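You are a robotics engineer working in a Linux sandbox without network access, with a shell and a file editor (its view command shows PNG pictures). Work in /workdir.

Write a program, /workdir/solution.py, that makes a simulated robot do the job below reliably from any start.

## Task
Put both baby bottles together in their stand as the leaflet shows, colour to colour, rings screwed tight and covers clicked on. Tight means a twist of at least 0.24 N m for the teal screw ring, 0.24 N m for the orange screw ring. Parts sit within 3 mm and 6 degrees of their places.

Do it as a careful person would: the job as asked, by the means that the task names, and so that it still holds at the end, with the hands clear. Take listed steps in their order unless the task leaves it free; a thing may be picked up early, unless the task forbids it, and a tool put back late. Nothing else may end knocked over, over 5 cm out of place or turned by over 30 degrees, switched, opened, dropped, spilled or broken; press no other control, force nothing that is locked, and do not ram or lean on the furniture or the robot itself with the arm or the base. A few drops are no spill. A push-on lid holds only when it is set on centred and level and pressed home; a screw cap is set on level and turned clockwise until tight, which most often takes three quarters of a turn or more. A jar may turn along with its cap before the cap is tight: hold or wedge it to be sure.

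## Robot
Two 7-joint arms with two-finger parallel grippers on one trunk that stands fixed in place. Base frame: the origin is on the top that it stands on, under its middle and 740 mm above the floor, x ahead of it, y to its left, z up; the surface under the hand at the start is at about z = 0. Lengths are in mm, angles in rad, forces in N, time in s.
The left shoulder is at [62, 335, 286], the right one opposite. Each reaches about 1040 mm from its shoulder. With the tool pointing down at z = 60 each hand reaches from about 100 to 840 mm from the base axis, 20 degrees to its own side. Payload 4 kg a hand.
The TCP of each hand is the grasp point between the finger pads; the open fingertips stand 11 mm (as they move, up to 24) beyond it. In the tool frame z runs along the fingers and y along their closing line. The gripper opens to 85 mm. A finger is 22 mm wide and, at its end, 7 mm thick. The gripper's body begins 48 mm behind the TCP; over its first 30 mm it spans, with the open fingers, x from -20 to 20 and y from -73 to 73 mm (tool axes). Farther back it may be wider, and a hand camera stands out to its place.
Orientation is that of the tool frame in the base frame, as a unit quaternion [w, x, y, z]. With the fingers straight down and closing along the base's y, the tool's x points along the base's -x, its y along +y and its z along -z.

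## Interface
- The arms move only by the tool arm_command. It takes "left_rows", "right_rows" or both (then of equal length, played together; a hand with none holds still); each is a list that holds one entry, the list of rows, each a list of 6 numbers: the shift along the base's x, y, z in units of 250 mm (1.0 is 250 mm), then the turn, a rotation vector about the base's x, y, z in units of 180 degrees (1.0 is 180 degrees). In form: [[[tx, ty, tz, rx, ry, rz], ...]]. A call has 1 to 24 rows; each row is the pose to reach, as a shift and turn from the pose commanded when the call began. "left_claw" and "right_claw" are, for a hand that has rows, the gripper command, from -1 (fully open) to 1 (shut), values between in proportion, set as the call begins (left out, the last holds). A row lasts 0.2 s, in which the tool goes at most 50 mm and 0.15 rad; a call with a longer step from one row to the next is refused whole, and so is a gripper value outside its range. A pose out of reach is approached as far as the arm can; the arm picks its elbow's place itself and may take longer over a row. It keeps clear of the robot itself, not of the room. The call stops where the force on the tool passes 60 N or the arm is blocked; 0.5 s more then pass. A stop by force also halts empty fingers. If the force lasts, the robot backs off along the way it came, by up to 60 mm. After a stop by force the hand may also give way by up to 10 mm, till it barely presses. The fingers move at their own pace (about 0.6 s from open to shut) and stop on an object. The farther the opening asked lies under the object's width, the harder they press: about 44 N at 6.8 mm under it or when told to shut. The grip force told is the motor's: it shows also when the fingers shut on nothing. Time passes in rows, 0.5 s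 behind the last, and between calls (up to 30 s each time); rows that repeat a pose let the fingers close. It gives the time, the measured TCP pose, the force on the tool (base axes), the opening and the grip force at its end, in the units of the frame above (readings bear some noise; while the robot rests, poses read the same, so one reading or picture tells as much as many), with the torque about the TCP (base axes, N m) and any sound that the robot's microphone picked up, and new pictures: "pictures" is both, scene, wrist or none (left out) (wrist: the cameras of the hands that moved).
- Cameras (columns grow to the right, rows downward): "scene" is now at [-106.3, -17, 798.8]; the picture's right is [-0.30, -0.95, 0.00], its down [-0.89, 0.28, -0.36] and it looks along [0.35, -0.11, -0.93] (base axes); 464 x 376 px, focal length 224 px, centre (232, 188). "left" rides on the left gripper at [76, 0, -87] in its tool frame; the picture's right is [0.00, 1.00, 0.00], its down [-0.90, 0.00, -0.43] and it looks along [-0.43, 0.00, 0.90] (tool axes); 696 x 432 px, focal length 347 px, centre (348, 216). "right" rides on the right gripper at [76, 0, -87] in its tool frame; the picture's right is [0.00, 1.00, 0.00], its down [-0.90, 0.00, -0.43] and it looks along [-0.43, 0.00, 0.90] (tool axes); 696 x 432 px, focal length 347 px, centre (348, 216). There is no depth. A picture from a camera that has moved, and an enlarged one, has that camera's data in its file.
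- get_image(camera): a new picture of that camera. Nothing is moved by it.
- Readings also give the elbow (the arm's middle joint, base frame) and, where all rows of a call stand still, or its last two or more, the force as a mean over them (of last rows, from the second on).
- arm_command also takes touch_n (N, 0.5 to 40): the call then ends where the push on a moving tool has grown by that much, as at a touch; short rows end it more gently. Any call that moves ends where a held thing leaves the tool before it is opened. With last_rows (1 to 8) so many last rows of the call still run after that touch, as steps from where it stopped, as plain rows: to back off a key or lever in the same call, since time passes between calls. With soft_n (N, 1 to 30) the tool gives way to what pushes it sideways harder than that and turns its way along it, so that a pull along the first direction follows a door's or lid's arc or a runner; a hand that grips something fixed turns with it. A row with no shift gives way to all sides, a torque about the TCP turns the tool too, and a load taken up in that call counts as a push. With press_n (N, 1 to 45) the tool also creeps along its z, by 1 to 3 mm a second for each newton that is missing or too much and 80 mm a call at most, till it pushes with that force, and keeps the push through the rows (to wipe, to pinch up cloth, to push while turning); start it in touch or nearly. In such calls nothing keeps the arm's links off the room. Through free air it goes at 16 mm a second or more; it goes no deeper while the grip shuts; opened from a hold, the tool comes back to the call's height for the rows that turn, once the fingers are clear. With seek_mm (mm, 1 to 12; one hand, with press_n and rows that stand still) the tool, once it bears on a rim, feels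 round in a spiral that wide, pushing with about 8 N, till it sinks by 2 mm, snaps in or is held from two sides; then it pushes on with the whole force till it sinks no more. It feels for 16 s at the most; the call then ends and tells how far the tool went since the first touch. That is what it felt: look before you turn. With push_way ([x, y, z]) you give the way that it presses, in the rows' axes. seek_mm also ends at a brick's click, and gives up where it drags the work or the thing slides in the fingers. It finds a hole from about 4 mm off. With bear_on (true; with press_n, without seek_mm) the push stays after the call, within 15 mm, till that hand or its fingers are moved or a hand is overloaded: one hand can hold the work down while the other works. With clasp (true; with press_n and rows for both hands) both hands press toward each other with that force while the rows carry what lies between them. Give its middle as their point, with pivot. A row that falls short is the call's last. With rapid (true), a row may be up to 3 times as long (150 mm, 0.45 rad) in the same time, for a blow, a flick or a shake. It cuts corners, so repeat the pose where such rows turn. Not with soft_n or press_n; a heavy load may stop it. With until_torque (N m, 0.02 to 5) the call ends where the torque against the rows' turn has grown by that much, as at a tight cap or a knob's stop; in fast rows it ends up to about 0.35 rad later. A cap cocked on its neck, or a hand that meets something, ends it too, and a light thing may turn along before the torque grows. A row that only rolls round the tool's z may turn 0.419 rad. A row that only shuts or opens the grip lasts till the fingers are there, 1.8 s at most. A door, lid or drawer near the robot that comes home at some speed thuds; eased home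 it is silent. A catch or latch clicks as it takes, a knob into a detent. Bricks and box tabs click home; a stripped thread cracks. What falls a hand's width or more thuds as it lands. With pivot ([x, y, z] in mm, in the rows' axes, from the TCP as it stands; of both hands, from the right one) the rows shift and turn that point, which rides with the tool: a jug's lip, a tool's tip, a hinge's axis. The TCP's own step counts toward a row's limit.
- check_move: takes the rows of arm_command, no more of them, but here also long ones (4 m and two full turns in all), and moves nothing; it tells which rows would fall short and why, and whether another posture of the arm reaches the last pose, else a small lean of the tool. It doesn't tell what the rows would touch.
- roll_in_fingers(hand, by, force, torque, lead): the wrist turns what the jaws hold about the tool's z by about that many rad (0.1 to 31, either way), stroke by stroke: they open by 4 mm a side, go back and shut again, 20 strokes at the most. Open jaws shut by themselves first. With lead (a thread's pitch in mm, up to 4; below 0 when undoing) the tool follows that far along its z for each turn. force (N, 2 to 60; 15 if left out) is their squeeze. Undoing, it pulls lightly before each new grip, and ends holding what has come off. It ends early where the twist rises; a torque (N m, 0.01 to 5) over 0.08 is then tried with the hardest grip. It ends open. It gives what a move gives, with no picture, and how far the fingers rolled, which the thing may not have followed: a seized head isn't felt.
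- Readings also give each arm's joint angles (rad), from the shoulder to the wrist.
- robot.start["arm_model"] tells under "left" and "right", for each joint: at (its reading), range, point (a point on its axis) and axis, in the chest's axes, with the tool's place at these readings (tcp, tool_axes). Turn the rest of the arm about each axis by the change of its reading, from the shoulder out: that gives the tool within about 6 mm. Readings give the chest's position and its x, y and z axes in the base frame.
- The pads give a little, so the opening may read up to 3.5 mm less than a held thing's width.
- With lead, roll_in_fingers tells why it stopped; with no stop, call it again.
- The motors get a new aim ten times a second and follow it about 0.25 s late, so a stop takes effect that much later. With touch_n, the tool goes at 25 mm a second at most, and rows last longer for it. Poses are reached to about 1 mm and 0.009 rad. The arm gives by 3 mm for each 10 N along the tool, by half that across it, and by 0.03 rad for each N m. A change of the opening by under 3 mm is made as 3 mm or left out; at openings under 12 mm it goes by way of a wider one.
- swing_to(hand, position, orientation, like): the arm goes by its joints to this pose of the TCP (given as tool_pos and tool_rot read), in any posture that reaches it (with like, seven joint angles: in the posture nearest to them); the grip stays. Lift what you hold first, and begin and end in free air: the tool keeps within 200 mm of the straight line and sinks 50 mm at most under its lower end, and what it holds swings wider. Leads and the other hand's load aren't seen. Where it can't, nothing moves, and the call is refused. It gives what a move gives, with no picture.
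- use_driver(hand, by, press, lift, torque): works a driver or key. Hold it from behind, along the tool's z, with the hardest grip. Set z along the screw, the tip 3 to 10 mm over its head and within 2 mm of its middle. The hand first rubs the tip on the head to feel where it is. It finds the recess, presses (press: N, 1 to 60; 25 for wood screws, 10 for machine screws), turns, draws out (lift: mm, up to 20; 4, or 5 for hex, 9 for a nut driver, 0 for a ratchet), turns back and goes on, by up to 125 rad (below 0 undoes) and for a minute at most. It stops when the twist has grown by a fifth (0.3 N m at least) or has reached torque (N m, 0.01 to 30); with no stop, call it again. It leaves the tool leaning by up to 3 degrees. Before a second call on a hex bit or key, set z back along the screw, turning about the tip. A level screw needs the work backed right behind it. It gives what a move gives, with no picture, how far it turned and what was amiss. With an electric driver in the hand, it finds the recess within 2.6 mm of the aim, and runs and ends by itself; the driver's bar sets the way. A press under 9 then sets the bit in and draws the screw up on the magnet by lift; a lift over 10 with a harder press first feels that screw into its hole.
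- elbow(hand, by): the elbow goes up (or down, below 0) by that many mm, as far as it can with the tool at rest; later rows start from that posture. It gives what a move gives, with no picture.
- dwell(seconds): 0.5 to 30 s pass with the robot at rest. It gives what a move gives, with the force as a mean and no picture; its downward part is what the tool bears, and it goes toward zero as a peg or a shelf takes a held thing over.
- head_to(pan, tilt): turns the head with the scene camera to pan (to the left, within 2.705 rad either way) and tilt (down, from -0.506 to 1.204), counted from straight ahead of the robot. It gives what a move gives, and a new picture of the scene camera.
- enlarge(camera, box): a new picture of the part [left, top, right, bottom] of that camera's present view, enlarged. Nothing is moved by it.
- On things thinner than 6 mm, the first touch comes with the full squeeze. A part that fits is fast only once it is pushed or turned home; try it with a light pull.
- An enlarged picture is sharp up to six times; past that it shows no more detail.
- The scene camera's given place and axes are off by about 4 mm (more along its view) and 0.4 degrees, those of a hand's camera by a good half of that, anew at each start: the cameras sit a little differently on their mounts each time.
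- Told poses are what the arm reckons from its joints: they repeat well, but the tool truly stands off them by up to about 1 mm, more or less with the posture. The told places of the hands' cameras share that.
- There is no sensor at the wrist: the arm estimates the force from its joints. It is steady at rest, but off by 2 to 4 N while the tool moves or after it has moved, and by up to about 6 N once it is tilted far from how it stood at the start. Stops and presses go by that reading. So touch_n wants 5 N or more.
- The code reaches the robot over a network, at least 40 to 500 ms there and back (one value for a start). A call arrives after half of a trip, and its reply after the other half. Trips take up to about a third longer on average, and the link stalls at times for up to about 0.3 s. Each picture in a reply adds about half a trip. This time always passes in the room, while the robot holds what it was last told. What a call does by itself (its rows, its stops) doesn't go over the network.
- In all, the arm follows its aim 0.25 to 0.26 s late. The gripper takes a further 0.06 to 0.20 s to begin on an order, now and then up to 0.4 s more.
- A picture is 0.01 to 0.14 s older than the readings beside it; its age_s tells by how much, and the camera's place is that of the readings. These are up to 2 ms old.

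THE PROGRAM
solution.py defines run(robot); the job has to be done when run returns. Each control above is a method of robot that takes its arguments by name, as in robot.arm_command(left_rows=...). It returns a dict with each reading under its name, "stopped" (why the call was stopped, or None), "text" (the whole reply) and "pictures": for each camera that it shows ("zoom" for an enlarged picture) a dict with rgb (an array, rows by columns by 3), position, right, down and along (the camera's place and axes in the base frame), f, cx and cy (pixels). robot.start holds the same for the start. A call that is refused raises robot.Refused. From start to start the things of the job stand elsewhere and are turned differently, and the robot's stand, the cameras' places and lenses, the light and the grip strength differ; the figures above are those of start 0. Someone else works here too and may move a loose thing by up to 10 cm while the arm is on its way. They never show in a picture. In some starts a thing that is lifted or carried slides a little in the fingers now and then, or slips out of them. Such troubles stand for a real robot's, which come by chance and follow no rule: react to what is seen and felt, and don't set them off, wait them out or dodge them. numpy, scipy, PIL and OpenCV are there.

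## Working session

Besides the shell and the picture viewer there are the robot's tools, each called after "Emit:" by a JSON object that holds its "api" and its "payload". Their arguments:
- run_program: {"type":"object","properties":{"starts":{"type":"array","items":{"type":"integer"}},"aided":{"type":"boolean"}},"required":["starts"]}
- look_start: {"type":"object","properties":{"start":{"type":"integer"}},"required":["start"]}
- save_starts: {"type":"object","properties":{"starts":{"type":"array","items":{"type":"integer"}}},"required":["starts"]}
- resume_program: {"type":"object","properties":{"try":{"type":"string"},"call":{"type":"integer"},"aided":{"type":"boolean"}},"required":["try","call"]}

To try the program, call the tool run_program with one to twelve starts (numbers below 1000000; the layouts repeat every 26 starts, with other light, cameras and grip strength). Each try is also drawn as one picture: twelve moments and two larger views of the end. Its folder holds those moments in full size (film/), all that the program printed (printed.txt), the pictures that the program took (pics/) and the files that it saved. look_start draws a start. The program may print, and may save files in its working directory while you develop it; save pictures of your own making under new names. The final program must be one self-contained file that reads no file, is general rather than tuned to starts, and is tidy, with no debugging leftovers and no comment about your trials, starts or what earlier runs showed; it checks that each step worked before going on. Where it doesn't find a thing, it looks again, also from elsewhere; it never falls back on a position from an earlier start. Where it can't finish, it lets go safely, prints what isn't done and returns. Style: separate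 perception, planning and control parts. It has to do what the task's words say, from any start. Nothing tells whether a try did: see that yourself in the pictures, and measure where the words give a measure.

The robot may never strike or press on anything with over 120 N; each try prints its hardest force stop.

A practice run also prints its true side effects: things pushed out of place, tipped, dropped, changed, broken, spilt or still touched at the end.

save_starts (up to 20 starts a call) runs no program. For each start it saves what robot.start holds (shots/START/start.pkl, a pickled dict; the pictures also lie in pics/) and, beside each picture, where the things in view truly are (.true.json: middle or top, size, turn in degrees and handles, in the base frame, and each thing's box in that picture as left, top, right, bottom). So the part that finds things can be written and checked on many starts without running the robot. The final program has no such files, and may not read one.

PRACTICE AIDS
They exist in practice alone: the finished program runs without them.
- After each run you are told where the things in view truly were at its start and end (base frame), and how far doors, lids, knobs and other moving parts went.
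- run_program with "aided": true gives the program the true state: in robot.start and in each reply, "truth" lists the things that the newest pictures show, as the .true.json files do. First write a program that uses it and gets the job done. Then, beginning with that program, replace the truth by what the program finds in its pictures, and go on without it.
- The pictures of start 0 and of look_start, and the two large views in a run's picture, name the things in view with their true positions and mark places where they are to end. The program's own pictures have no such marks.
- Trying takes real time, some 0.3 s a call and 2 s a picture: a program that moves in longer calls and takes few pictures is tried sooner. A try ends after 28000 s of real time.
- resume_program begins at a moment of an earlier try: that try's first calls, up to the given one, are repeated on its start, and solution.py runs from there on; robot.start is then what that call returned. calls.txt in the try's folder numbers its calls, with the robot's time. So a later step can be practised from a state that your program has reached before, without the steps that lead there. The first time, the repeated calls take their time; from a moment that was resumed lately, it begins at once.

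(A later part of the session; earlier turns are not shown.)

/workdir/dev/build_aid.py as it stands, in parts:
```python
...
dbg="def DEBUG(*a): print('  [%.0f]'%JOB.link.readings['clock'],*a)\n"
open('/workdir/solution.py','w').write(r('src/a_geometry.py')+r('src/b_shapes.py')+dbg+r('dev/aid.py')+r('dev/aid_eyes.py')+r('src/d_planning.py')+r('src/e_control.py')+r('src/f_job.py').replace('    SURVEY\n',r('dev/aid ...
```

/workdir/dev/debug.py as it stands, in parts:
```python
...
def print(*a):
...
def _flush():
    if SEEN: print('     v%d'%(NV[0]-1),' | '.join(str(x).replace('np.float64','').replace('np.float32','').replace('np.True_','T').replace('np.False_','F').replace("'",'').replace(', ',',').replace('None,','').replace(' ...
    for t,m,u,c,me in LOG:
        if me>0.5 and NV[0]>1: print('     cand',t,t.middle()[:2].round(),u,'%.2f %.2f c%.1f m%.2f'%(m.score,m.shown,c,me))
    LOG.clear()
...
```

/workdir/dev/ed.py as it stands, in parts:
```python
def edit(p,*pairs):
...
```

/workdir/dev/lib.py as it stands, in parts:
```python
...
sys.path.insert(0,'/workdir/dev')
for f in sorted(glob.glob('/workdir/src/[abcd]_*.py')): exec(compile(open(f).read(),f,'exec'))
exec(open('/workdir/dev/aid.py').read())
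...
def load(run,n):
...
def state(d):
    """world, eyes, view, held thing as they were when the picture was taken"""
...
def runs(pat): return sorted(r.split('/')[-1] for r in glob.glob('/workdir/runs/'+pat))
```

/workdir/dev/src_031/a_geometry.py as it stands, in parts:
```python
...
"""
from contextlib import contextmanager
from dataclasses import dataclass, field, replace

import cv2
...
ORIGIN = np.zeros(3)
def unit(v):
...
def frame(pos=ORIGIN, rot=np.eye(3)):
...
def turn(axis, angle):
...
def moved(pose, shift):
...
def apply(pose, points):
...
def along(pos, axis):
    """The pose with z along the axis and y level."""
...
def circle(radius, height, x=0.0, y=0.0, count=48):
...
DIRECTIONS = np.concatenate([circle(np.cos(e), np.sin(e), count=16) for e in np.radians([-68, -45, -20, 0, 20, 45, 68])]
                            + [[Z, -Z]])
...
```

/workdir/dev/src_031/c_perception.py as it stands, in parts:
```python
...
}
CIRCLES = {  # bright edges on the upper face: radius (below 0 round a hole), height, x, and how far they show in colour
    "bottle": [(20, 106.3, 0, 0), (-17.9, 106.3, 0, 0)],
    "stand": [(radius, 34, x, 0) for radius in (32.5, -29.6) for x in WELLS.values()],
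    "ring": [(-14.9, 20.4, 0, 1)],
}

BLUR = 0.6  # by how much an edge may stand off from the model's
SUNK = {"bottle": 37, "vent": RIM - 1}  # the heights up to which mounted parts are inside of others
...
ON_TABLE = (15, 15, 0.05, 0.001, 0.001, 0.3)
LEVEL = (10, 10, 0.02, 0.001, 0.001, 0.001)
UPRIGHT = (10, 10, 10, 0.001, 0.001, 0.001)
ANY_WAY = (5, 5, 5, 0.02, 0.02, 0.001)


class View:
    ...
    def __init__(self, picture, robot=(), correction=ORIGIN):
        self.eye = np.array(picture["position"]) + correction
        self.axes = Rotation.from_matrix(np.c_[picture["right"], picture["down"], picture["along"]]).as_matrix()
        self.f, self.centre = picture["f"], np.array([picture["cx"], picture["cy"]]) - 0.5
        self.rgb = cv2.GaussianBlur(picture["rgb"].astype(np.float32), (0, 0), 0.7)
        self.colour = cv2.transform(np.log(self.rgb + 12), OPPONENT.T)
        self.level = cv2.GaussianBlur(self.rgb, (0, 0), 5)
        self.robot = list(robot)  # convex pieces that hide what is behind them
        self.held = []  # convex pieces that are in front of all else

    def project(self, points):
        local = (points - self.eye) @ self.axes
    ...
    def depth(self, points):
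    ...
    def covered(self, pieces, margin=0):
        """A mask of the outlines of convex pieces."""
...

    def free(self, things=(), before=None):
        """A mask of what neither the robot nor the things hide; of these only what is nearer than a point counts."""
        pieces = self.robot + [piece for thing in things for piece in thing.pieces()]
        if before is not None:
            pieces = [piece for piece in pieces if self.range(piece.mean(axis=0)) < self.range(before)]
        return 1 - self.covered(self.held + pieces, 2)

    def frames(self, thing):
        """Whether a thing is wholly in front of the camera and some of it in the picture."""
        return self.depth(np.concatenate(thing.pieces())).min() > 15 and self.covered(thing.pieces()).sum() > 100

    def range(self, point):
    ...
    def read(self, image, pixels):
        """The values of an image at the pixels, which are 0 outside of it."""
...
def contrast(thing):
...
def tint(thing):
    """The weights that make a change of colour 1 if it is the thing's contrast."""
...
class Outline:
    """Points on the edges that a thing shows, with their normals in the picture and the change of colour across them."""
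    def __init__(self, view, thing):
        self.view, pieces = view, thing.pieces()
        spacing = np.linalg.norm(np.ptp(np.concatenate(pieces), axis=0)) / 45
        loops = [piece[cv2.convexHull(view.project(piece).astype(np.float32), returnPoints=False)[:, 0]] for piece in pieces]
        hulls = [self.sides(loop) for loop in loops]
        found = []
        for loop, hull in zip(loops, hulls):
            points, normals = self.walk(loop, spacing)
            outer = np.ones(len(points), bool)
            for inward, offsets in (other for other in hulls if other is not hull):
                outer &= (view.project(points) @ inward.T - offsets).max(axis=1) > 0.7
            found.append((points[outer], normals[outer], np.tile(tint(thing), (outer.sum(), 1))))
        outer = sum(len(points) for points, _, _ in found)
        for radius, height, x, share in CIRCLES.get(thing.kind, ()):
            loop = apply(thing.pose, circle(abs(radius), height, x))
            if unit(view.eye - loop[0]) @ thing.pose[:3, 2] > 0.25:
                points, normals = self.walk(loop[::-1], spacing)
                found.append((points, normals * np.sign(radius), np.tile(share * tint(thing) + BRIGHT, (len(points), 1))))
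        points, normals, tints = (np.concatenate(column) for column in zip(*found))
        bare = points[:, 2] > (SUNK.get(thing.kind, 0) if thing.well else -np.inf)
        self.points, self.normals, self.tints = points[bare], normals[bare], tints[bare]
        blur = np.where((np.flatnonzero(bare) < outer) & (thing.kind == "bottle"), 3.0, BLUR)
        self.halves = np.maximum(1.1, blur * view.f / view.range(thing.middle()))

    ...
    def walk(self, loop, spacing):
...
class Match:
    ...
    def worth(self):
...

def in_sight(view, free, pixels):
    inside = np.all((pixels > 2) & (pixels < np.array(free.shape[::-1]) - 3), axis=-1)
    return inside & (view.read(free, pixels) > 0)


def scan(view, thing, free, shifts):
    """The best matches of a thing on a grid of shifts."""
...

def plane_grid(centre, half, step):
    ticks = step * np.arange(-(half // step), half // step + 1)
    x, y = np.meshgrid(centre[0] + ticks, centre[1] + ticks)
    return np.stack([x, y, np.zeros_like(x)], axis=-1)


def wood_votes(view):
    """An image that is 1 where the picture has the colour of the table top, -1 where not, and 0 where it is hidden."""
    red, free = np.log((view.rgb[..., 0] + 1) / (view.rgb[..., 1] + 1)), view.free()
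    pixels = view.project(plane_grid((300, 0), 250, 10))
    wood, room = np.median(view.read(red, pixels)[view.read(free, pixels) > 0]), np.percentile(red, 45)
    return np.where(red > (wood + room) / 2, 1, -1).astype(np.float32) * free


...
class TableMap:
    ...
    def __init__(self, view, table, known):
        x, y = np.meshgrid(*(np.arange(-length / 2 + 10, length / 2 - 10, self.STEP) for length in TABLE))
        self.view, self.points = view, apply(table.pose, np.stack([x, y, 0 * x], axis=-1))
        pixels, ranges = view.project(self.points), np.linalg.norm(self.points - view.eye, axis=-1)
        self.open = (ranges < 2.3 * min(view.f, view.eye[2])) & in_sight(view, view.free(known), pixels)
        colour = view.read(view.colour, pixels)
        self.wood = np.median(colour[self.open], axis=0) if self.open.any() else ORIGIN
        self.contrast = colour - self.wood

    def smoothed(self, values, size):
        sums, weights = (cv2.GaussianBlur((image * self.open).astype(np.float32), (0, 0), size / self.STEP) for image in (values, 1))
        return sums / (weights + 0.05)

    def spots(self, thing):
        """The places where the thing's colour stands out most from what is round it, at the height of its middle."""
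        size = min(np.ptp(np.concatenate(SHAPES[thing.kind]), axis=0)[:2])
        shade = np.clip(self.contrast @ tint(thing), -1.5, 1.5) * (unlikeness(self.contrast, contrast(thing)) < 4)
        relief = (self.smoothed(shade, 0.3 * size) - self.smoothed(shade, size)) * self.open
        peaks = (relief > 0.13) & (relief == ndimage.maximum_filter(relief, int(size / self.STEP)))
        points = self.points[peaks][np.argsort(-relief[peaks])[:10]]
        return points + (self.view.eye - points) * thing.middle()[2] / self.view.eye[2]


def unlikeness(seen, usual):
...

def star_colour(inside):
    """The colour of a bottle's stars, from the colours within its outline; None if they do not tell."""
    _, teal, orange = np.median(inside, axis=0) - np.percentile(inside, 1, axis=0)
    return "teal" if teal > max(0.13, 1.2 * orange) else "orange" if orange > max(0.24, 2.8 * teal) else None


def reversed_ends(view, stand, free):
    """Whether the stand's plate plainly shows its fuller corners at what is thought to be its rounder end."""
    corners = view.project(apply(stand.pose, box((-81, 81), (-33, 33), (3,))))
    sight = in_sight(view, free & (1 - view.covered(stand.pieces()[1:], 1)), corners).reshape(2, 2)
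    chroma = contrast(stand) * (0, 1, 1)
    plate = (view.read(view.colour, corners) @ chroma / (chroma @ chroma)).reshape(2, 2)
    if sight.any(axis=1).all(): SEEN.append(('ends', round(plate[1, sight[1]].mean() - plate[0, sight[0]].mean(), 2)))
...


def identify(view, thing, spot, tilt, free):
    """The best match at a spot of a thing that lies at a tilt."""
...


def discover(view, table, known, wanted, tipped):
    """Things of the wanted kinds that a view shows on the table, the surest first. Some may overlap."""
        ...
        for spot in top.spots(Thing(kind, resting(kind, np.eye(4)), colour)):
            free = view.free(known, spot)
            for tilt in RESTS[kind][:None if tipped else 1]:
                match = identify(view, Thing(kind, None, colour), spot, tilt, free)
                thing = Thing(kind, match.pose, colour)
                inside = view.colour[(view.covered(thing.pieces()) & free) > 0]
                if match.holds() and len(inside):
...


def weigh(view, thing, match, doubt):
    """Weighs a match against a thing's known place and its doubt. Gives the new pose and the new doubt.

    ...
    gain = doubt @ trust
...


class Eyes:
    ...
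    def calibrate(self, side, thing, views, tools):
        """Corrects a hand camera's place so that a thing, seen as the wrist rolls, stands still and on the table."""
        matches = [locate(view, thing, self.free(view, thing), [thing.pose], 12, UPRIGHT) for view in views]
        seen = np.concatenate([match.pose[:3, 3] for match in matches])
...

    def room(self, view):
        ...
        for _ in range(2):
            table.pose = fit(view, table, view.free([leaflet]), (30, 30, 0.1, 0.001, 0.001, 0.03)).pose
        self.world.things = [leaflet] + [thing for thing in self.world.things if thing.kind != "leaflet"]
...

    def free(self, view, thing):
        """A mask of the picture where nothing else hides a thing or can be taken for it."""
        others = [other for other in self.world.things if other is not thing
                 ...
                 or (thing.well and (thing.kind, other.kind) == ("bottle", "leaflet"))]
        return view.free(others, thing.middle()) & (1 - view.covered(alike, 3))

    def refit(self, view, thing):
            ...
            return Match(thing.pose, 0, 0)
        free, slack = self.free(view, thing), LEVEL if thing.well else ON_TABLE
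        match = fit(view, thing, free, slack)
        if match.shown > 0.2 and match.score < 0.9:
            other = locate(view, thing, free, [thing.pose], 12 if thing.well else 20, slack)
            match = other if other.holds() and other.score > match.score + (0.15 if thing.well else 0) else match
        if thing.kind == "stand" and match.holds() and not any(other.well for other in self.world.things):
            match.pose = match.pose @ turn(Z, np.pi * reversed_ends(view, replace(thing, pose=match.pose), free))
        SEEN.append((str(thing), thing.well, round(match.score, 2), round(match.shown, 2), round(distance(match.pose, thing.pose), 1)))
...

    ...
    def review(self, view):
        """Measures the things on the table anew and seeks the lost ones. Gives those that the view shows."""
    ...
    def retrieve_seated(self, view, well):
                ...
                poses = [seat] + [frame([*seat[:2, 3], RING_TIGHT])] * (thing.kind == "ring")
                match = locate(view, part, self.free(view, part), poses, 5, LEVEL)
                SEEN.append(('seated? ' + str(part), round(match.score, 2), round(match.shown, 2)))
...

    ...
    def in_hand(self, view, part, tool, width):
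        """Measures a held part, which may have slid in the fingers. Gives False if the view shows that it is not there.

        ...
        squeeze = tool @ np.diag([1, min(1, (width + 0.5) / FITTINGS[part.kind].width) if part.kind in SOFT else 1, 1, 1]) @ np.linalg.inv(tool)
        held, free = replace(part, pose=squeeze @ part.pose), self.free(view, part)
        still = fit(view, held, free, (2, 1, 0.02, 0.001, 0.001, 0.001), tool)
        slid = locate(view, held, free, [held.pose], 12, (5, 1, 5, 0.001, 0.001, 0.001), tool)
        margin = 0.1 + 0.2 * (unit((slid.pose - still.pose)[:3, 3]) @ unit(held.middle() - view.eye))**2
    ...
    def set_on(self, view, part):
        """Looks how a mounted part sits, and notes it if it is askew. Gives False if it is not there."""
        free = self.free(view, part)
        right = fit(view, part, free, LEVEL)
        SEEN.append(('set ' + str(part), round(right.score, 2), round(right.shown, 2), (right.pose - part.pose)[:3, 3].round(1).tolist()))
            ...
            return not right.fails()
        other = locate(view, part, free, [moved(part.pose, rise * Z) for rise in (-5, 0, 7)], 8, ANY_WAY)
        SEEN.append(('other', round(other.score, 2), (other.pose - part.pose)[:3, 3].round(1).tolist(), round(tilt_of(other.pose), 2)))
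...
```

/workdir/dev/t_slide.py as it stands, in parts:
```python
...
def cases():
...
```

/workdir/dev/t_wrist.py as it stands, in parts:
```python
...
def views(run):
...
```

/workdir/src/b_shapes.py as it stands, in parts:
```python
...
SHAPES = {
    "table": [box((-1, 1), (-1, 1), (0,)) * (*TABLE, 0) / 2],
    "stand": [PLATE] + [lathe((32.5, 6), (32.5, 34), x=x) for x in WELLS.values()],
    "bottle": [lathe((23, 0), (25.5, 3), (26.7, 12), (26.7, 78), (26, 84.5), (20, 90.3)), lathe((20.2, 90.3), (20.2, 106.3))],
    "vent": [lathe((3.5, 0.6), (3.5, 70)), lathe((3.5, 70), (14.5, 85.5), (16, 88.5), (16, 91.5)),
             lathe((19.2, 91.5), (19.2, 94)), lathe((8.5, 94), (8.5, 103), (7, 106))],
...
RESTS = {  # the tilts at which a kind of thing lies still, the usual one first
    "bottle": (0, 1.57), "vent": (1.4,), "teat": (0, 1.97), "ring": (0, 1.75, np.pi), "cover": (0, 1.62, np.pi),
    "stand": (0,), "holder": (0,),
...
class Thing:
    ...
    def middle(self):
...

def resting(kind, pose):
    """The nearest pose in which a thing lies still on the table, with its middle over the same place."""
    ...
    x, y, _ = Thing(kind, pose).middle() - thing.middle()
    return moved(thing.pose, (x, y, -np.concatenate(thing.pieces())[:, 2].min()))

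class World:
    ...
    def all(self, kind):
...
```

```bash
cd /workdir; rm -rf dev/src_032; cp -r src dev/src_032; cat dev/ed.py; python3 - <<'E'
import pickle,glob
d=pickle.load(open('runs/032_start118/view018.pkl','rb'))
for t in d['truth']: print(t)
E
grep -n "free\b" src/f_job.py | head
```

```text
def edit(p,*pairs):
    p='/workdir/'+p; s=open(p).read()
    for a,b in pairs:
        if isinstance(a,tuple):
            i=s.index(a[0]); j=s.index(a[1],i) if a[1] else len(s); s=s[:i]+b+s[j:]
        else:
            assert s.count(a)==1,(p,a,s.count(a)); s=s.replace(a,b)
    open(p,'w').write(s)
{'name': 'bottle stand', 'centre': [591.0, -121.0, 17.0], 'size': [180.0, 84.0, 34.0], 'yaw': -96.0, 'tilt': 0, 'foot_top_z': [0.0, 34.0]}
{'name': 'teal star bottle', 'centre': [596.0, -73.0, 61.0], 'size': [54.0, 54.0, 106.0], 'yaw': -46.0, 'tilt': 0, 'foot_top_z': [8.0, 114.0]}
{'name': 'vent tube', 'centre': [306.0, 108.0, 12.0], 'size': [38.0, 38.0, 106.0], 'yaw': 23.0, 'tilt': 80, 'foot_top_z': [-16.0, 40.0]}
{'name': 'bottle teat', 'centre': [340.0, -151.0, 18.0], 'size': [38.0, 38.0, 36.0], 'yaw': -61.0, 'tilt': 0, 'foot_top_z': [0.0, 36.0]}
{'name': 'orange star bottle', 'centre': [554.0, -112.0, 43.0], 'size': [54.0, 54.0, 106.0], 'yaw': -124.0, 'tilt': 119, 'foot_top_z': [-11.0, 97.0]}
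{'name': 'vent tube', 'centre': [635.0, -281.0, 12.0], 'size': [38.0, 38.0, 106.0], 'yaw': 21.0, 'tilt': 80, 'foot_top_z': [-16.0, 40.0]}
{'name': 'bottle teat', 'centre': [684.0, -110.0, 18.0], 'size': [38.0, 38.0, 36.0], 'yaw': -23.0, 'tilt': 0, 'foot_top_z': [0.0, 36.0]}
{'name': 'teal screw ring', 'centre': [369.0, -44.0, 10.0], 'size': [53.0, 53.0, 20.0], 'yaw': 90.0, 'tilt': 0, 'foot_top_z': [0.0, 20.0]}
{'name': 'teal bottle cover', 'centre': [469.0, -228.0, 24.0], 'size': [54.0, 54.0, 47.0], 'yaw': 26.0, 'tilt': 0, 'foot_top_z': [0.0, 47.0]}
{'name': 'orange screw ring', 'centre': [819.0, -185.0, 10.0], 'size': [53.0, 53.0, 20.0], 'yaw': 54.0, 'tilt': 0, 'foot_top_z': [0.0, 20.0]}
{'name': 'orange bottle cover', 'centre': [744.0, 66.0, 24.0], 'size': [54.0, 54.0, 47.0], 'yaw': 81.0, 'tilt': 0, 'foot_top_z': [0.0, 47.0]}
{'name': 'tube holder', 'centre': [240.0, -25.0, 33.0], 'size': [60.0, 60.0, 66.0], 'yaw': -90.0, 'tilt': 0, 'foot_top_z': [0.0, 66.0]}
154:            raise Trouble(f"no free path for the {hand.side} arm")
```

```bash
cd /workdir/dev; cat > /tmp/e1.py <<'E'
from ed import edit
edit('src/a_geometry.py',("from contextlib import contextmanager\n","from contextlib import contextmanager\nfrom copy import copy\n"))
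edit('src/c_perception.py',
("""        self.held = []  # convex pieces that are in front of all else
""","""        self.held = []  # convex pieces that are in front of all else
        self.free = np.ones(self.rgb.shape[:2], np.uint8)  # a mask of what is heeded
"""),
(("    def free(self, things=(), before=None):","    def frames(self"),'''    def without(self, things=(), before=None, blanks=()):
        """This view less the pieces in blanks and what the robot and the things hide, if they are nearer than a point."""
        pieces = self.robot + [piece for thing in things for piece in thing.pieces()]
        if before is not None:
            pieces = [piece for piece in pieces if self.range(piece.mean(axis=0)) < self.range(before)]
        view = copy(self)
        view.free = self.free & (1 - self.covered(self.held + pieces, 2)) & (1 - self.covered(blanks, 3))
        return view

    def shows(self, pixels):
        inside = np.all((pixels > 2) & (pixels < np.array(self.free.shape[::-1]) - 3), axis=-1)
        return inside & (self.read(self.free, pixels) > 0)

'''),
(("def in_sight(view, free, pixels):","def plane_grid("),'''def scan(views, thing, shifts):
    """The best matches of a thing on a grid of shifts."""
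    flat, steps, sight = shifts.reshape(-1, 3), [], []
    for view in views:
        outline = Outline(view, thing)
        pixels = view.project(outline.points[:, None] + flat)
        steps.append(outline.steps(pixels, 0.6 * np.linalg.norm(flat[1] - flat[0]) * view.f / view.range(thing.middle())))
        sight.append(view.shows(pixels))
    steps, sight = np.concatenate(steps), np.concatenate(sight)
    sums = (np.minimum(steps / 0.6, 1) * sight).sum(axis=0)
    scores = sums / (sight.sum(axis=0) + 0.15 * len(sight)) - 0.03 * np.linalg.norm(flat, axis=1) / np.abs(flat).max()
    peaks = np.flatnonzero(scores == ndimage.maximum_filter(scores.reshape(shifts.shape[:-1]), 3).ravel())
    return [Match(moved(thing.pose, flat[i]), scores[i], sight[:, i].mean()) for i in peaks[np.argsort(-scores[peaks])[:3]]]


def probe(view, thing):
    """Points on a thing's edges; whether they are in sight; the steps of colour across them, at the OFFSETS; and by how
    many pixels each moves outward for a shift along each axis."""
    outline = Outline(view, thing)
    pixels = view.project(outline.points)
    sight = view.shows(pixels)
    steps = outline.steps(pixels[:, None] + OFFSETS[:, None] * outline.normals[:, None]) * sight[:, None]
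    rays = np.c_[outline.normals, -((pixels - view.centre) * outline.normals).sum(axis=1) / view.f]
    return outline.points, sight, steps, (rays * view.f / np.maximum(view.depth(outline.points), 1)[:, None]) @ view.axes.T


def fit(views, thing, slack, pivot=None):
    """Draws a thing onto the edges next to its own."""
    pivot = frame(thing.middle()) if pivot is None else pivot
    local, change, prior = np.linalg.inv(pivot) @ thing.pose, np.zeros(6), 1 / np.square(slack)
    for spread in (3.5, 2.5, 2, 1.5, 1.2, 1.2, 1.2, 0):
        pose = pivot @ frame(change[:3], Rotation.from_rotvec(change[3:]).as_matrix()) @ local
        points, sight, steps, pulls = map(np.concatenate, zip(*(probe(view, replace(thing, pose=pose)) for view in views)))
        if not spread or sight.sum() < 8:
            return Match(pose, np.minimum(steps[:, OFFSETS == 0] / 0.35, 1).sum() / max(8, sight.sum()), sight.mean())
        votes = steps**2 * np.exp(-OFFSETS**2 / (2 * spread**2))
        misses = votes @ OFFSETS / (votes.sum(axis=1) + 1e-6)
        weights = np.minimum(votes.sum(axis=1) / 0.2, 1) / (1 + (misses / spread)**2) * 150 * len(views) / len(points)
        pulls, arms = pulls @ pivot[:3, :3], (points - pivot[:3, 3]) @ pivot[:3, :3] - change[:3]
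        jac = np.c_[pulls, np.cross(arms, pulls)]
        change += np.linalg.solve((jac.T * weights) @ jac + np.diag(prior), jac.T @ (weights * misses) - prior * change)


def leaders(matches, count):
    """The poses of the best matches."""
    matches = sorted(matches, key=Match.worth, reverse=True)[:count]
    return [match.pose for match in matches if match.worth() >= 0.8 * matches[0].worth()]


def locate(views, thing, poses, reach, slack, pivot=None):
    """The best match of a thing near one of the poses. It is sought within reach, level or in the pivot's x-z plane."""
    pixel = views[0].range(Thing(thing.kind, poses[0]).middle()) / views[0].f
    poses = [pose for pose in poses if all(view.frames(Thing(thing.kind, pose)) for view in views)]
    while poses and reach > 2.2 * pixel:
        step = max(reach / 7.01, min(1.5 * pixel, reach / 2.01))
        shifts = plane_grid(ORIGIN, reach, step)
        shifts = shifts if pivot is None else shifts[..., [0, 2, 1]] @ pivot[:3, :3].T
        poses, reach = leaders([match for pose in poses for match in scan(views, replace(thing, pose=pose), shifts)], 4), step
    return max((fit(views, replace(thing, pose=pose), slack, pivot) for pose in poses), key=Match.worth,
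               default=Match(thing.pose, 0, 0))


'''),
("BLUR = 0.6  #","OFFSETS = np.arange(-8.0, 9)  # pixels across an edge of the model at which the picture's is sought\nBLUR = 0.6  #"),
("(view.rgb[..., 1] + 1)), view.free()","(view.rgb[..., 1] + 1)), view.without().free"),
("in_sight(view, view.free(known), pixels)","view.without(known).shows(pixels)"),
("def reversed_ends(view, stand, free):","def reversed_ends(view, stand):"),
("    sight = in_sight(view, free & (1 - view.covered(stand.pieces()[1:], 1)), corners).reshape(2, 2)\n",
 "    sight = (view.shows(corners) & (view.read(view.covered(stand.pieces()[1:], 1), corners) == 0)).reshape(2, 2)\n"),
(("def identify(view, thing, spot","def discover("),'''def identify(views, thing, spot, tilt):
    """The best match at a spot of a thing that lies at a tilt."""
    count = 24 if thing.kind in ("vent", "stand") else 12 if 0 < tilt < 3 else 1
    poses = [resting(thing.kind, turn(Z, heading) @ turn(Y, tilt)) for heading in np.arange(count) * 2 * np.pi / count]
    poses = [moved(pose, (spot - Thing(thing.kind, pose).middle()) * (1, 1, 0)) for pose in poses]
    return locate(views, replace(thing, pose=poses[0]), poses, max(20, 0.3 * extent(thing.kind).max()), ON_TABLE)


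'''),
("        size = min(np.ptp(np.concatenate(SHAPES[thing.kind]), axis=0)[:2])\n","        size = extent(thing.kind)[:2].min()\n"),
("            free = view.free(known, spot)\n","            clear = view.without(known, spot)\n"),
("identify(view, Thing(kind, None, colour), spot, tilt, free)","identify([clear], Thing(kind, None, colour), spot, tilt)"),
("(view.covered(thing.pieces()) & free) > 0","(view.covered(thing.pieces()) & clear.free) > 0"),
("locate(view, thing, self.free(view, thing), [thing.pose], 12, UPRIGHT)","locate([self.onto(view, thing)], thing, [thing.pose], 12, UPRIGHT)"),
("fit(view, table, view.free([leaflet]), (30","fit([view.without([leaflet])], table, (30"),
('''    def free(self, view, thing):
        """A mask of the picture where nothing else hides a thing or can be taken for it."""''',
'''    def onto(self, view, thing):
        """A view less all that hides a thing or can be taken for it."""'''),
("return view.free(others, thing.middle()) & (1 - view.covered(alike, 3))","return view.without(others, thing.middle(), alike)"),
("""        free, slack = self.free(view, thing), LEVEL if thing.well else ON_TABLE
        match = fit(view, thing, free, slack)""","""        view, slack = self.onto(view, thing), LEVEL if thing.well else ON_TABLE
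        match = fit([view], thing, slack)"""),
("locate(view, thing, free, [thing.pose], 12 if","locate([view], thing, [thing.pose], 12 if"),
("replace(thing, pose=match.pose), free))","replace(thing, pose=match.pose)))"),
("locate(view, part, self.free(view, part), poses, 5, LEVEL)","locate([self.onto(view, part)], part, poses, 5, LEVEL)"),
("""        held, free = replace(part, pose=squeeze @ part.pose), self.free(view, part)
        still = fit(view, held, free, (2,""","""        held, clear = replace(part, pose=squeeze @ part.pose), [self.onto(view, part)]
        still = fit(clear, held, (2,"""),
("locate(view, held, free, [held.pose]","locate(clear, held, [held.pose]"),
("""        free = self.free(view, part)
        right = fit(view, part, free, LEVEL)""","""        clear = [self.onto(view, part)]
        right = fit(clear, part, LEVEL)"""),
("locate(view, part, free, [moved(","locate(clear, part, [moved("),
("""        spacing = np.linalg.norm(np.ptp(np.concatenate(pieces), axis=0)) / 45""","""        spacing = np.linalg.norm(np.ptp(np.concatenate(pieces), axis=0)) / 45"""),
)
edit('src/b_shapes.py',("def resting(kind, pose):",'''def extent(kind):
    return np.ptp(np.concatenate(SHAPES[kind]), axis=0)


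def resting(kind, pose):'''))
E
PYTHONPATH=. python3 /tmp/e1.py; grep -n "free" ../src/c_perception.py
cat > t_same.py <<'E'
# prints results of review/in_hand on some saved views, for comparing two source trees
import sys,glob
src=sys.argv[1]
exec(open('/workdir/dev/lib.py').read().replace('/workdir/src/',src+'/'))
def DEBUG(*a): pass
for run,ns in(('031_start105',(1,3,9,14,20,33,41,60,70)),('031_start124',(1,5,22,37,55))):
    for n in ns:
        d=load(run,n); w,e,v,h=state(d); SEEN.clear()
        if h: e.in_hand(v,h,d['tool'],d['width'])
        e.review(v)
        print(n,hash(tuple(np.round(np.concatenate([t.pose[:3,3] for t in w.things]),1))),str([x for x in SEEN if len(x)!=5 or x[3]>0.2])[:150].replace('np.float64','').replace('np.float32',''))
E
export OMP_NUM_THREADS=1; python3 t_same.py /workdir/dev/src_032 > /tmp/a.txt & python3 t_same.py /workdir/src > /tmp/b.txt; wait; wc -l /tmp/a.txt; diff /tmp/a.txt /tmp/b.txt
```

```text
43:        self.free = np.ones(self.rgb.shape[:2], np.uint8)  # a mask of what is heeded
68:        view.free = self.free & (1 - self.covered(self.held + pieces, 2)) & (1 - self.covered(blanks, 3))
72:        inside = np.all((pixels > 2) & (pixels < np.array(self.free.shape[::-1]) - 3), axis=-1)
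73:        return inside & (self.read(self.free, pixels) > 0)
257:    red, free = np.log((view.rgb[..., 0] + 1) / (view.rgb[..., 1] + 1)), view.without().free
259:    wood, room = np.median(view.read(red, pixels)[view.read(free, pixels) > 0]), np.percentile(red, 45)
260:    return np.where(red > (wood + room) / 2, 1, -1).astype(np.float32) * free
359:                inside = view.colour[(view.covered(thing.pieces()) & clear.free) > 0]
14 /tmp/a.txt
```

```bash
cd /workdir/dev; cat > cases.py <<'E'
# cases.py BATCH.. : finds dropped parts and the wrist views that show them at rest -> cases.pkl
from lib import *
def kind_of(t): 
    n=t['name']; return [k for s,k in (('leaflet','leaflet'),('stand','stand'),('holder','holder'),('vent','vent'),('teat','teat'),('ring','ring'),('cover','cover'),('star','bottle')) if s in n][0], ('teal' if 'teal' in n else 'orange' if 'orange' in n else None)
if __name__=='__main__':
  out=[]
  for run in [r for b in sys.argv[1:] for r in runs(b+'_*')]:
    first={}; groups={}
    for i in range(count(run)):
        d=pickle.load(open(f'/workdir/runs/{run}/view{i:03d}.pkl','rb'))
        for t in d['truth'] or []:
            k,c=kind_of(t); p=np.array(t['centre'])
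            if k in('leaflet','stand','holder'): continue
            if i<3: first.setdefault(k,[]).append(p); continue
            if 'side' not in d or not d['upset'] or any(np.linalg.norm(p-q)<6 for q in first.get(k,[])): continue
            if d['load'] and np.linalg.norm(p-d['tool'][:3,3])<90: continue
            if p[2]>55 and t['tilt']<8: continue
            eye=np.array(d['position']); r=np.linalg.norm(p-eye); loc=np.array([d['right'],d['down'],d['along']])@(p-eye); px=d['f']*loc[:2]/loc[2]+(d['cx'],d['cy'])
            if not(r<480 and 50<px[0]<646 and 40<px[1]<330): continue
            g=groups.setdefault(k,[]); m=[x for x in g if np.linalg.norm(x['p']-p)<1.5 and abs(x['tilt']-t['tilt'])<2]
            if not m: g.append(dict(run=run,kind=k,colour=c,p=p,tilt=t['tilt'],views=[])); m=g[-1:]
            m[0]['views'].append((i,unit(eye-p),r))
    for g in groups.values():
        for x in g:
            V=x['views']
            if len(V)<2: continue
            import itertools
            best=max(itertools.combinations(V[:14],min(3,len(V))),key=lambda c:sum(np.arccos(np.clip(a[1]@b[1],-1,1))**0.5 for a,b in itertools.combinations(c,2)))
            x['spread']=max(np.degrees(np.arccos(np.clip(a[1]@b[1],-1,1))) for a,b in itertools.combinations(best,2)); x['views']=[v[0] for v in best]
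            if x['spread']>20: out.append(x)
  pickle.dump(out,open('cases.pkl','wb'))
  for i,x in enumerate(out): print(i,x['run'][-3:],x['kind'],x['p'],x['tilt'],x['views'],'%.0f'%x['spread'])
E
python3 cases.py 032 031
```

```text
0 113 teat [742.  76.  11.] 113 [37, 38, 44] 26
1 113 teat [639. 165.  11.] 113 [49, 50, 51] 35
2 113 teat [601. 228.  18.] 0 [52, 54, 60] 23
3 113 teat [393.   3.  18.] 0 [123, 124, 130] 61
4 113 teat [387.  -2.  18.] 0 [135, 154, 155] 95
5 113 teat [387.   0.  18.] 0 [137, 141, 142] 66
6 113 ring [523.  49.  10.] 180 [79, 80, 81] 20
7 113 ring [396.  -1.  18.] 159 [128, 129, 130] 36
8 113 ring [367. -99.  10.] 180 [138, 139, 140] 64
9 113 ring [393.   1.  19.] 157 [154, 155, 157] 96
10 114 vent [364.  39.  12.] 80 [31, 32, 33] 32
11 114 teat [ 666. -213.   11.] 113 [41, 42, 49] 75
12 114 teat [360.  32.  11.] 113 [55, 56, 57] 72
13 114 ring [ 755. -200.   10.] 180 [80, 81, 82] 43
14 114 ring [344.  64.  10.] 180 [85, 86, 87] 91
15 114 ring [375.  59.  10.] 180 [91, 92, 94] 83
16 114 ring [314.  78.  10.] 180 [97, 98, 99] 79
17 114 ring [356. -39.  10.] 180 [103, 104, 105] 101
18 114 ring [335.  82.  10.] 180 [109, 112, 114] 80
19 114 ring [360.  32.  25.] 104 [117, 118, 119] 85
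20 117 vent [281. -25.  12.] 80 [25, 26, 27] 26
21 117 teat [393.  33.  18.] 0 [176, 177, 182] 30
22 117 teat [394.  31.  18.] 0 [186, 187, 188] 27
23 117 teat [390.  31.  18.] 0 [204, 210, 215] 45
24 117 teat [391.  26.  18.] 0 [216, 221, 224] 46
25 117 ring [559. 212.  10.] 180 [69, 70, 71] 26
26 117 ring [335. 182.  10.] 180 [222, 223, 225] 43
27 118 bottle [ 554. -112.   43.] 119 [18, 20, 21] 41
28 118 bottle [586. -64.  38.] 112 [30, 34, 38] 102
29 118 teat [ 691. -111.   18.] 0 [32, 34, 40] 105
30 119 teat [102. 116.  22.] 15 [41, 43, 49] 44
31 120 bottle [337.  20.  27.] 90 [19, 20, 22] 86
32 120 cover [302. -43.  24.] 0 [22, 31, 37] 113
33 120 cover [315.  17.  25.] 112 [99, 100, 102] 64
34 120 cover [382.  -1.  25.] 114 [110, 111, 112] 27
35 120 vent [70. 40. 12.] 80 [37, 41, 42] 31
36 120 vent [57. 79. 12.] 80 [49, 50, 51] 21
37 121 bottle [503. -33.  27.] 90 [11, 12, 13] 81
38 121 bottle [503. -25.  27.] 90 [16, 17, 19] 116
39 121 teat [ 174. -181.   11.] 113 [54, 55, 56] 66
40 121 cover [740. 123.  26.] 111 [101, 102, 104] 50
41 121 cover [ 392. -131.   26.] 111 [116, 117, 118] 33
42 122 bottle [ 656. -263.   27.] 90 [17, 18, 20] 122
43 122 vent [ 689. -358.   12.] 80 [17, 20, 40] 96
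44 122 teat [ 607. -182.   18.] 0 [48, 49, 50] 29
45 122 ring [ 576. -117.  138.] 26 [84, 98, 99] 86
46 123 bottle [476.  50.  39.] 114 [19, 20, 40] 91
47 126 bottle [594. -36.  27.] 90 [13, 14, 15] 56
48 126 cover [ 606. -111.   24.] 0 [22, 28, 45] 71
49 127 bottle [149. 119.  53.] 0 [30, 31, 32] 46
50 127 vent [467. -57.  12.] 80 [48, 49, 50] 39
51 127 vent [480.  10.  12.] 80 [55, 56, 57] 44
52 127 teat [  99. -229.   11.] 113 [65, 68, 74] 35
53 127 ring [ 478. -152.   10.] 180 [93, 94, 95] 32
54 127 ring [ 284. -144.  128.] 180 [114, 133, 138] 79
55 128 vent [89. 77. 53.] 180 [31, 32, 38] 67
56 128 vent [584. 263.  12.] 80 [45, 46, 47] 63
57 128 vent [445. -24.  12.] 80 [50, 51, 52] 49
58 128 teat [833. 224.  18.] 0 [62, 63, 64] 25
59 128 ring [508. 128. 128.] 180 [91, 95, 109] 81
```

```bash
cd /workdir/dev; cat > /tmp/e2.py <<'E'
from ed import edit
edit('src/c_perception.py',
("CIRCLES = {  # bright edges on the upper face:","CIRCLES = {  # bright edges on the end faces:"),
('    "ring": [(-14.9, 20.4, 0, 1)],','    "ring": [(-14.9, 20.4, 0, 1), (-21, 0, 0, 0), (26.3, 0, 0, 0)],'),
("""            loop = apply(thing.pose, circle(abs(radius), height, x))
            if unit(view.eye - loop[0]) @ thing.pose[:3, 2] > 0.25:
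                points, normals = self.walk(loop[::-1], spacing)
""","""            loop, face = apply(thing.pose, circle(abs(radius), height, x)), 1 if height else -1
            if face * unit(view.eye - loop[0]) @ thing.pose[:3, 2] > 0.25:
                points, normals = self.walk(loop[::-face], spacing)
"""),
("ANY_WAY = (5, 5, 5, 0.02, 0.02, 0.001)\n","ASKEW = (5, 5, 5, 0.02, 0.02, 0.001)\nANY_WAY = (5, 5, 5, 0.1, 0.1, 0.1)\n"),
("(-5, 0, 7)], 8, ANY_WAY)","(-5, 0, 7)], 8, ASKEW)"),
("def weigh(view, thing",'''def hints(views, thing, centre):
    """The places round a point at which several views show a thing's colour, the plainest first."""
    grid = plane_grid(centre, 200, 8) + np.arange(10, 150, 8)[:, None, None, None] * Z
    votes = []
    for view in views:
        pixels = view.project(grid)
        shade = likeness(view.colour - np.median(view.read(view.colour, pixels[0])[view.shows(pixels[0])], axis=0), thing)
        size = extent(thing.kind)[0] * view.f / view.range(centre)
        votes.append(np.where(view.shows(pixels), np.sqrt(view.read(relief(shade, view.free, size), pixels).clip(0)), 0.15))
    votes = np.prod(votes, axis=0)**(1 / len(views))
    peaks = (votes > 0.22) & (votes == ndimage.maximum_filter(votes, 7))
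    SEEN.append(np.sort(votes[peaks])[::-1][:4].round(2))
    return grid[peaks][np.argsort(-votes[peaks])]


def pose_at(views, thing, spot):
    """The best match of a thing at a spot, whichever way it lies."""
    def matches(poses, reach, step):
        shifts = plane_grid(ORIGIN, reach, step) + np.arange(-reach, reach + 1, step)[:, None, None, None] * Z
        return [match for pose in poses for match in scan(views, replace(thing, pose=pose), shifts)
                if lowest(thing.kind, match.pose) > -1.5 * step]

    inward = frame(-Thing(thing.kind, np.eye(4)).middle())
    poses = leaders(matches([along(spot, axis) @ inward for axis in DIRECTIONS], 18, 6), 8)
    for step in (3, 1.5):
        tips = [np.linalg.inv(inward) @ turn(axis, 0.06 * step) @ inward for axis in circle(1, 0, count=6)] + [np.eye(4)]
        poses = leaders(matches([pose @ tip for pose in poses for tip in tips], 2 * step, step), 4)
    return max((fit(views, replace(thing, pose=pose), ANY_WAY) for pose in poses), key=Match.worth, default=Match(thing.pose, 0, 0))


def weigh(view, thing'''),
(("    def smoothed(self, values, size):","    def spots(self"),""),
("""        shade = np.clip(self.contrast @ tint(thing), -1.5, 1.5) * (unlikeness(self.contrast, contrast(thing)) < 4)
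        relief = (self.smoothed(shade, 0.3 * size) - self.smoothed(shade, size)) * self.open
        peaks = (relief > 0.13) & (relief == ndimage.maximum_filter(relief, int(size / self.STEP)))
        points = self.points[peaks][np.argsort(-relief[peaks])[:10]]
""","""        heights = relief(likeness(self.contrast, thing), self.open, size / self.STEP)
        peaks = (heights > 0.13) & (heights == ndimage.maximum_filter(heights, int(size / self.STEP)))
        points = self.points[peaks][np.argsort(-heights[peaks])[:10]]
"""),
("def star_colour(inside):",'''def likeness(seen, thing):
    """About 1 where a contrast to the table top is that of a thing."""
    return np.clip(seen @ tint(thing), -1.5, 1.5) * (unlikeness(seen, contrast(thing)) < 4)


def relief(image, mask, size):
    """How far patches of about a size stand out from what is round them."""
    def smoothed(spread):
        sums, weights = (cv2.GaussianBlur((values * mask).astype(np.float32), (0, 0), spread) for values in (image, 1))
        return sums / (weights + 0.05)
    return (smoothed(0.3 * size) - smoothed(size)) * mask


def star_colour(inside):'''),
)
edit('src/b_shapes.py',("def resting(kind, pose):",'''def lowest(kind, pose):
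    return np.concatenate(Thing(kind, pose).pieces())[:, 2].min()


def resting(kind, pose):'''),
("-np.concatenate(thing.pieces())[:, 2].min()))","-lowest(kind, thing.pose)))"),
('''    "bottle": (0, 1.57), "vent": (1.4,), "teat": (0, 1.97), "ring": (0, 1.75, np.pi), "cover": (0, 1.62, np.pi),''',
'''    "bottle": (0, 1.57), "vent": (1.4, np.pi), "teat": (0, 1.97), "ring": (0, 1.84, np.pi), "cover": (0, 1.94, 1.6, np.pi),'''))
E
PYTHONPATH=. python3 /tmp/e2.py
cat > t_hint.py <<'E'
from cases import *
C=pickle.load(open('cases.pkl','rb'))
H={'vent':106,'teat':35.7,'ring':20.4,'cover':47,'bottle':106.3}
def setup(x):
    ds=[load(x['run'],n) for n in x['views']]; st=[state(d) for d in ds]; w,e=st[0][:2]
    T=[t for d in ds for t in d['truth'] if np.linalg.norm(np.array(t['centre'])-x['p'])>4]
    def real(t):
        if t.kind in('leaflet','stand') or t.well: return not(t.kind==x['kind'] and np.linalg.norm(t.middle()-x['p'])<35)
        return t.kind!=x['kind'] or (t.colour!=x['colour'] if x['colour'] else np.linalg.norm(t.middle()-x['p'])>70)
    w.things=[t for t in w.things if real(t)]
    for s,d in zip(st,ds):
        if s[3]: s[2].held+=s[3].pieces()
    return ds,w,e,[s[2] for s in st],Thing(x['kind'],frame(x['p']),x['colour'])
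if __name__=='__main__':
  for i,x in enumerate(C):
    ds,w,e,views,thing=setup(x)
    alike=[p for t in w.things if t.kind=='leaflet' or t.kind=='bottle' or likeness(contrast(t),thing)>0.3 for p in t.pieces()]
    SEEN.clear(); t0=time.time()
    h=hints([v.without(blanks=alike) for v in views],thing,x['p']*(1,1,0))
    print(i,x['kind'],x['tilt'],np.linalg.norm(h[:4]-x['p'],axis=1).round(),SEEN[0],'%.1f'%(time.time()-t0))
E
OMP_NUM_THREADS=1 python3 t_hint.py
```

```text
0 teat 113 [ 11. 208. 136. 220.] [0.77 0.29 0.26 0.23] 0.4
1 teat 113 [  7. 101. 213. 178.] [0.71 0.33 0.26 0.26] 0.5
2 teat 0 [  8. 136.] [0.78 0.24] 0.5
3 teat 0 [  0. 136.  86.  70.] [0.4  0.33 0.26 0.23] 0.4
4 teat 0 [  8.  92. 165. 190.] [0.5  0.31 0.25 0.24] 0.4
5 teat 0 [ 30. 137.] [0.23 0.22] 0.3
6 ring 180 [ 11. 135.  83. 137.] [0.66 0.44 0.34 0.24] 0.6
7 ring 159 [ 11. 136. 115. 164.] [0.66 0.47 0.25 0.24] 0.6
8 ring 180 [ 16. 135. 107. 211.] [0.7  0.36 0.26 0.23] 0.6
9 ring 157 [ 17. 165.  83. 134.] [0.72 0.41 0.26 0.26] 0.5
10 vent 80 [ 34. 122. 150. 143.] [0.77 0.36 0.3  0.25] 0.4
11 teat 113 [  8. 135. 185.  96.] [0.77 0.26 0.26 0.25] 0.4
12 teat 113 [ 13.  80. 122. 107.] [0.74 0.39 0.39 0.36] 0.5
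13 ring 180 [  0. 123. 183.] [0.73 0.25 0.23] 0.5
14 ring 180 [ 11. 143. 126. 157.] [0.77 0.26 0.26 0.25] 0.5
15 ring 180 [  8. 146.] [0.75 0.25] 0.5
16 ring 180 [  8. 119. 163.] [0.75 0.38 0.25] 0.5
17 ring 180 [  0. 162.] [0.76 0.25] 0.5
18 ring 180 [  8. 105. 132. 148.] [0.74 0.25 0.25 0.25] 0.5
19 ring 104 [ 38. 124.] [0.27 0.26] 0.5
20 vent 80 [ 33. 146. 108.] [0.79 0.26 0.22] 0.3
21 teat 0 [ 11. 121. 136. 162.] [0.78 0.26 0.26 0.25] 0.3
22 teat 0 [  8. 119. 121.] [0.78 0.39 0.26] 0.3
23 teat 0 [ 14. 167. 137.  87.] [0.58 0.26 0.24 0.23] 0.3
24 teat 0 [  8. 176. 137.  93.] [0.73 0.26 0.24 0.23] 0.4
25 ring 180 [ 11. 128.] [0.65 0.24] 0.5
26 ring 180 [ 11. 154.  99.] [0.74 0.39 0.25] 0.4
27 bottle 119 [ 33. 148. 142. 179.] [0.82 0.33 0.28 0.28] 0.4
28 bottle 112 [ 29. 106.  90.  78.] [0.74 0.61 0.55 0.51] 0.5
29 teat 0 [  0. 153.  98. 119.] [0.56 0.28 0.27 0.26] 0.3
30 teat 15 [ 12.  95.  73. 261.] [0.75 0.26 0.22 0.22] 0.4
31 bottle 90 [ 25. 161. 162. 255.] [0.83 0.36 0.33 0.31] 0.4
32 cover 0 [ 23.  94. 189. 208.] [0.64 0.26 0.26 0.26] 0.4
33 cover 112 [  9. 102. 134.] [0.86 0.27 0.27] 0.5
34 cover 114 [  8. 120. 208. 242.] [0.86 0.33 0.25 0.24] 0.6
35 vent 80 [ 40. 142. 185. 244.] [0.78 0.41 0.34 0.34] 0.3
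36 vent 80 [ 34. 157.] [0.78 0.26] 0.3
37 bottle 90 [ 14. 120. 135. 162.] [0.74 0.43 0.42 0.38] 0.6
38 bottle 90 [ 30. 116. 147. 166.] [0.79 0.38 0.35 0.34] 0.7
39 teat 113 [ 13.  80. 152.  94.] [0.73 0.41 0.26 0.26] 0.6
40 cover 111 [  8.  91. 147. 125.] [0.93 0.38 0.32 0.27] 0.7
41 cover 111 [  8. 108. 115. 208.] [0.96 0.34 0.31 0.29] 0.7
42 bottle 90 [ 19. 154. 145. 138.] [0.81 0.6  0.6  0.46] 0.6
43 vent 80 [ 46.  32. 114. 102.] [0.56 0.31 0.3  0.22] 0.6
44 teat 0 [  8. 101. 113. 141.] [0.79 0.37 0.26 0.24] 0.5
45 ring 26 [ 14. 117.  98. 158.] [0.65 0.28 0.28 0.26] 0.4
46 bottle 114 [ 42.  44. 202.  96.] [0.67 0.47 0.39 0.35] 0.5
47 bottle 90 [ 20. 150. 176. 100.] [0.78 0.36 0.36 0.26] 0.5
48 cover 0 [ 13. 105. 104. 161.] [0.81 0.36 0.27 0.27] 0.4
49 bottle 0 [43. 17. 94. 90.] [0.64 0.63 0.62 0.42] 0.5
50 vent 80 [33.] [0.78] 0.4
51 vent 80 [ 34.  24. 140. 140.] [0.77 0.44 0.27 0.26] 0.3
52 teat 113 [ 15. 130. 117. 187.] [0.75 0.27 0.25 0.23] 0.3
53 ring 180 [ 24. 159. 136.] [0.6  0.28 0.24] 0.5
54 ring 180 [ 20. 170. 184. 124.] [0.71 0.28 0.27 0.26] 0.4
55 vent 180 [ 43.  87. 106. 157.] [0.78 0.34 0.26 0.24] 0.4
56 vent 80 [ 36.  36. 126. 162.] [0.73 0.45 0.35 0.26] 0.4
57 vent 80 [ 34. 139. 123.] [0.75 0.35 0.26] 0.4
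58 teat 0 [  8. 186. 132. 187.] [0.78 0.26 0.26 0.24] 0.4
59 ring 180 [ 31.  20. 131.  51.] [0.41 0.4  0.36 0.24] 0.3
numpy/_core/fromnumeric.py:3860: RuntimeWarning: Mean of empty slice.
  return _methods._mean(a, axis=axis, dtype=dtype,
numpy/_core/_methods.py:136: RuntimeWarning: invalid value encountered in divide
  ret = um.true_divide(
```

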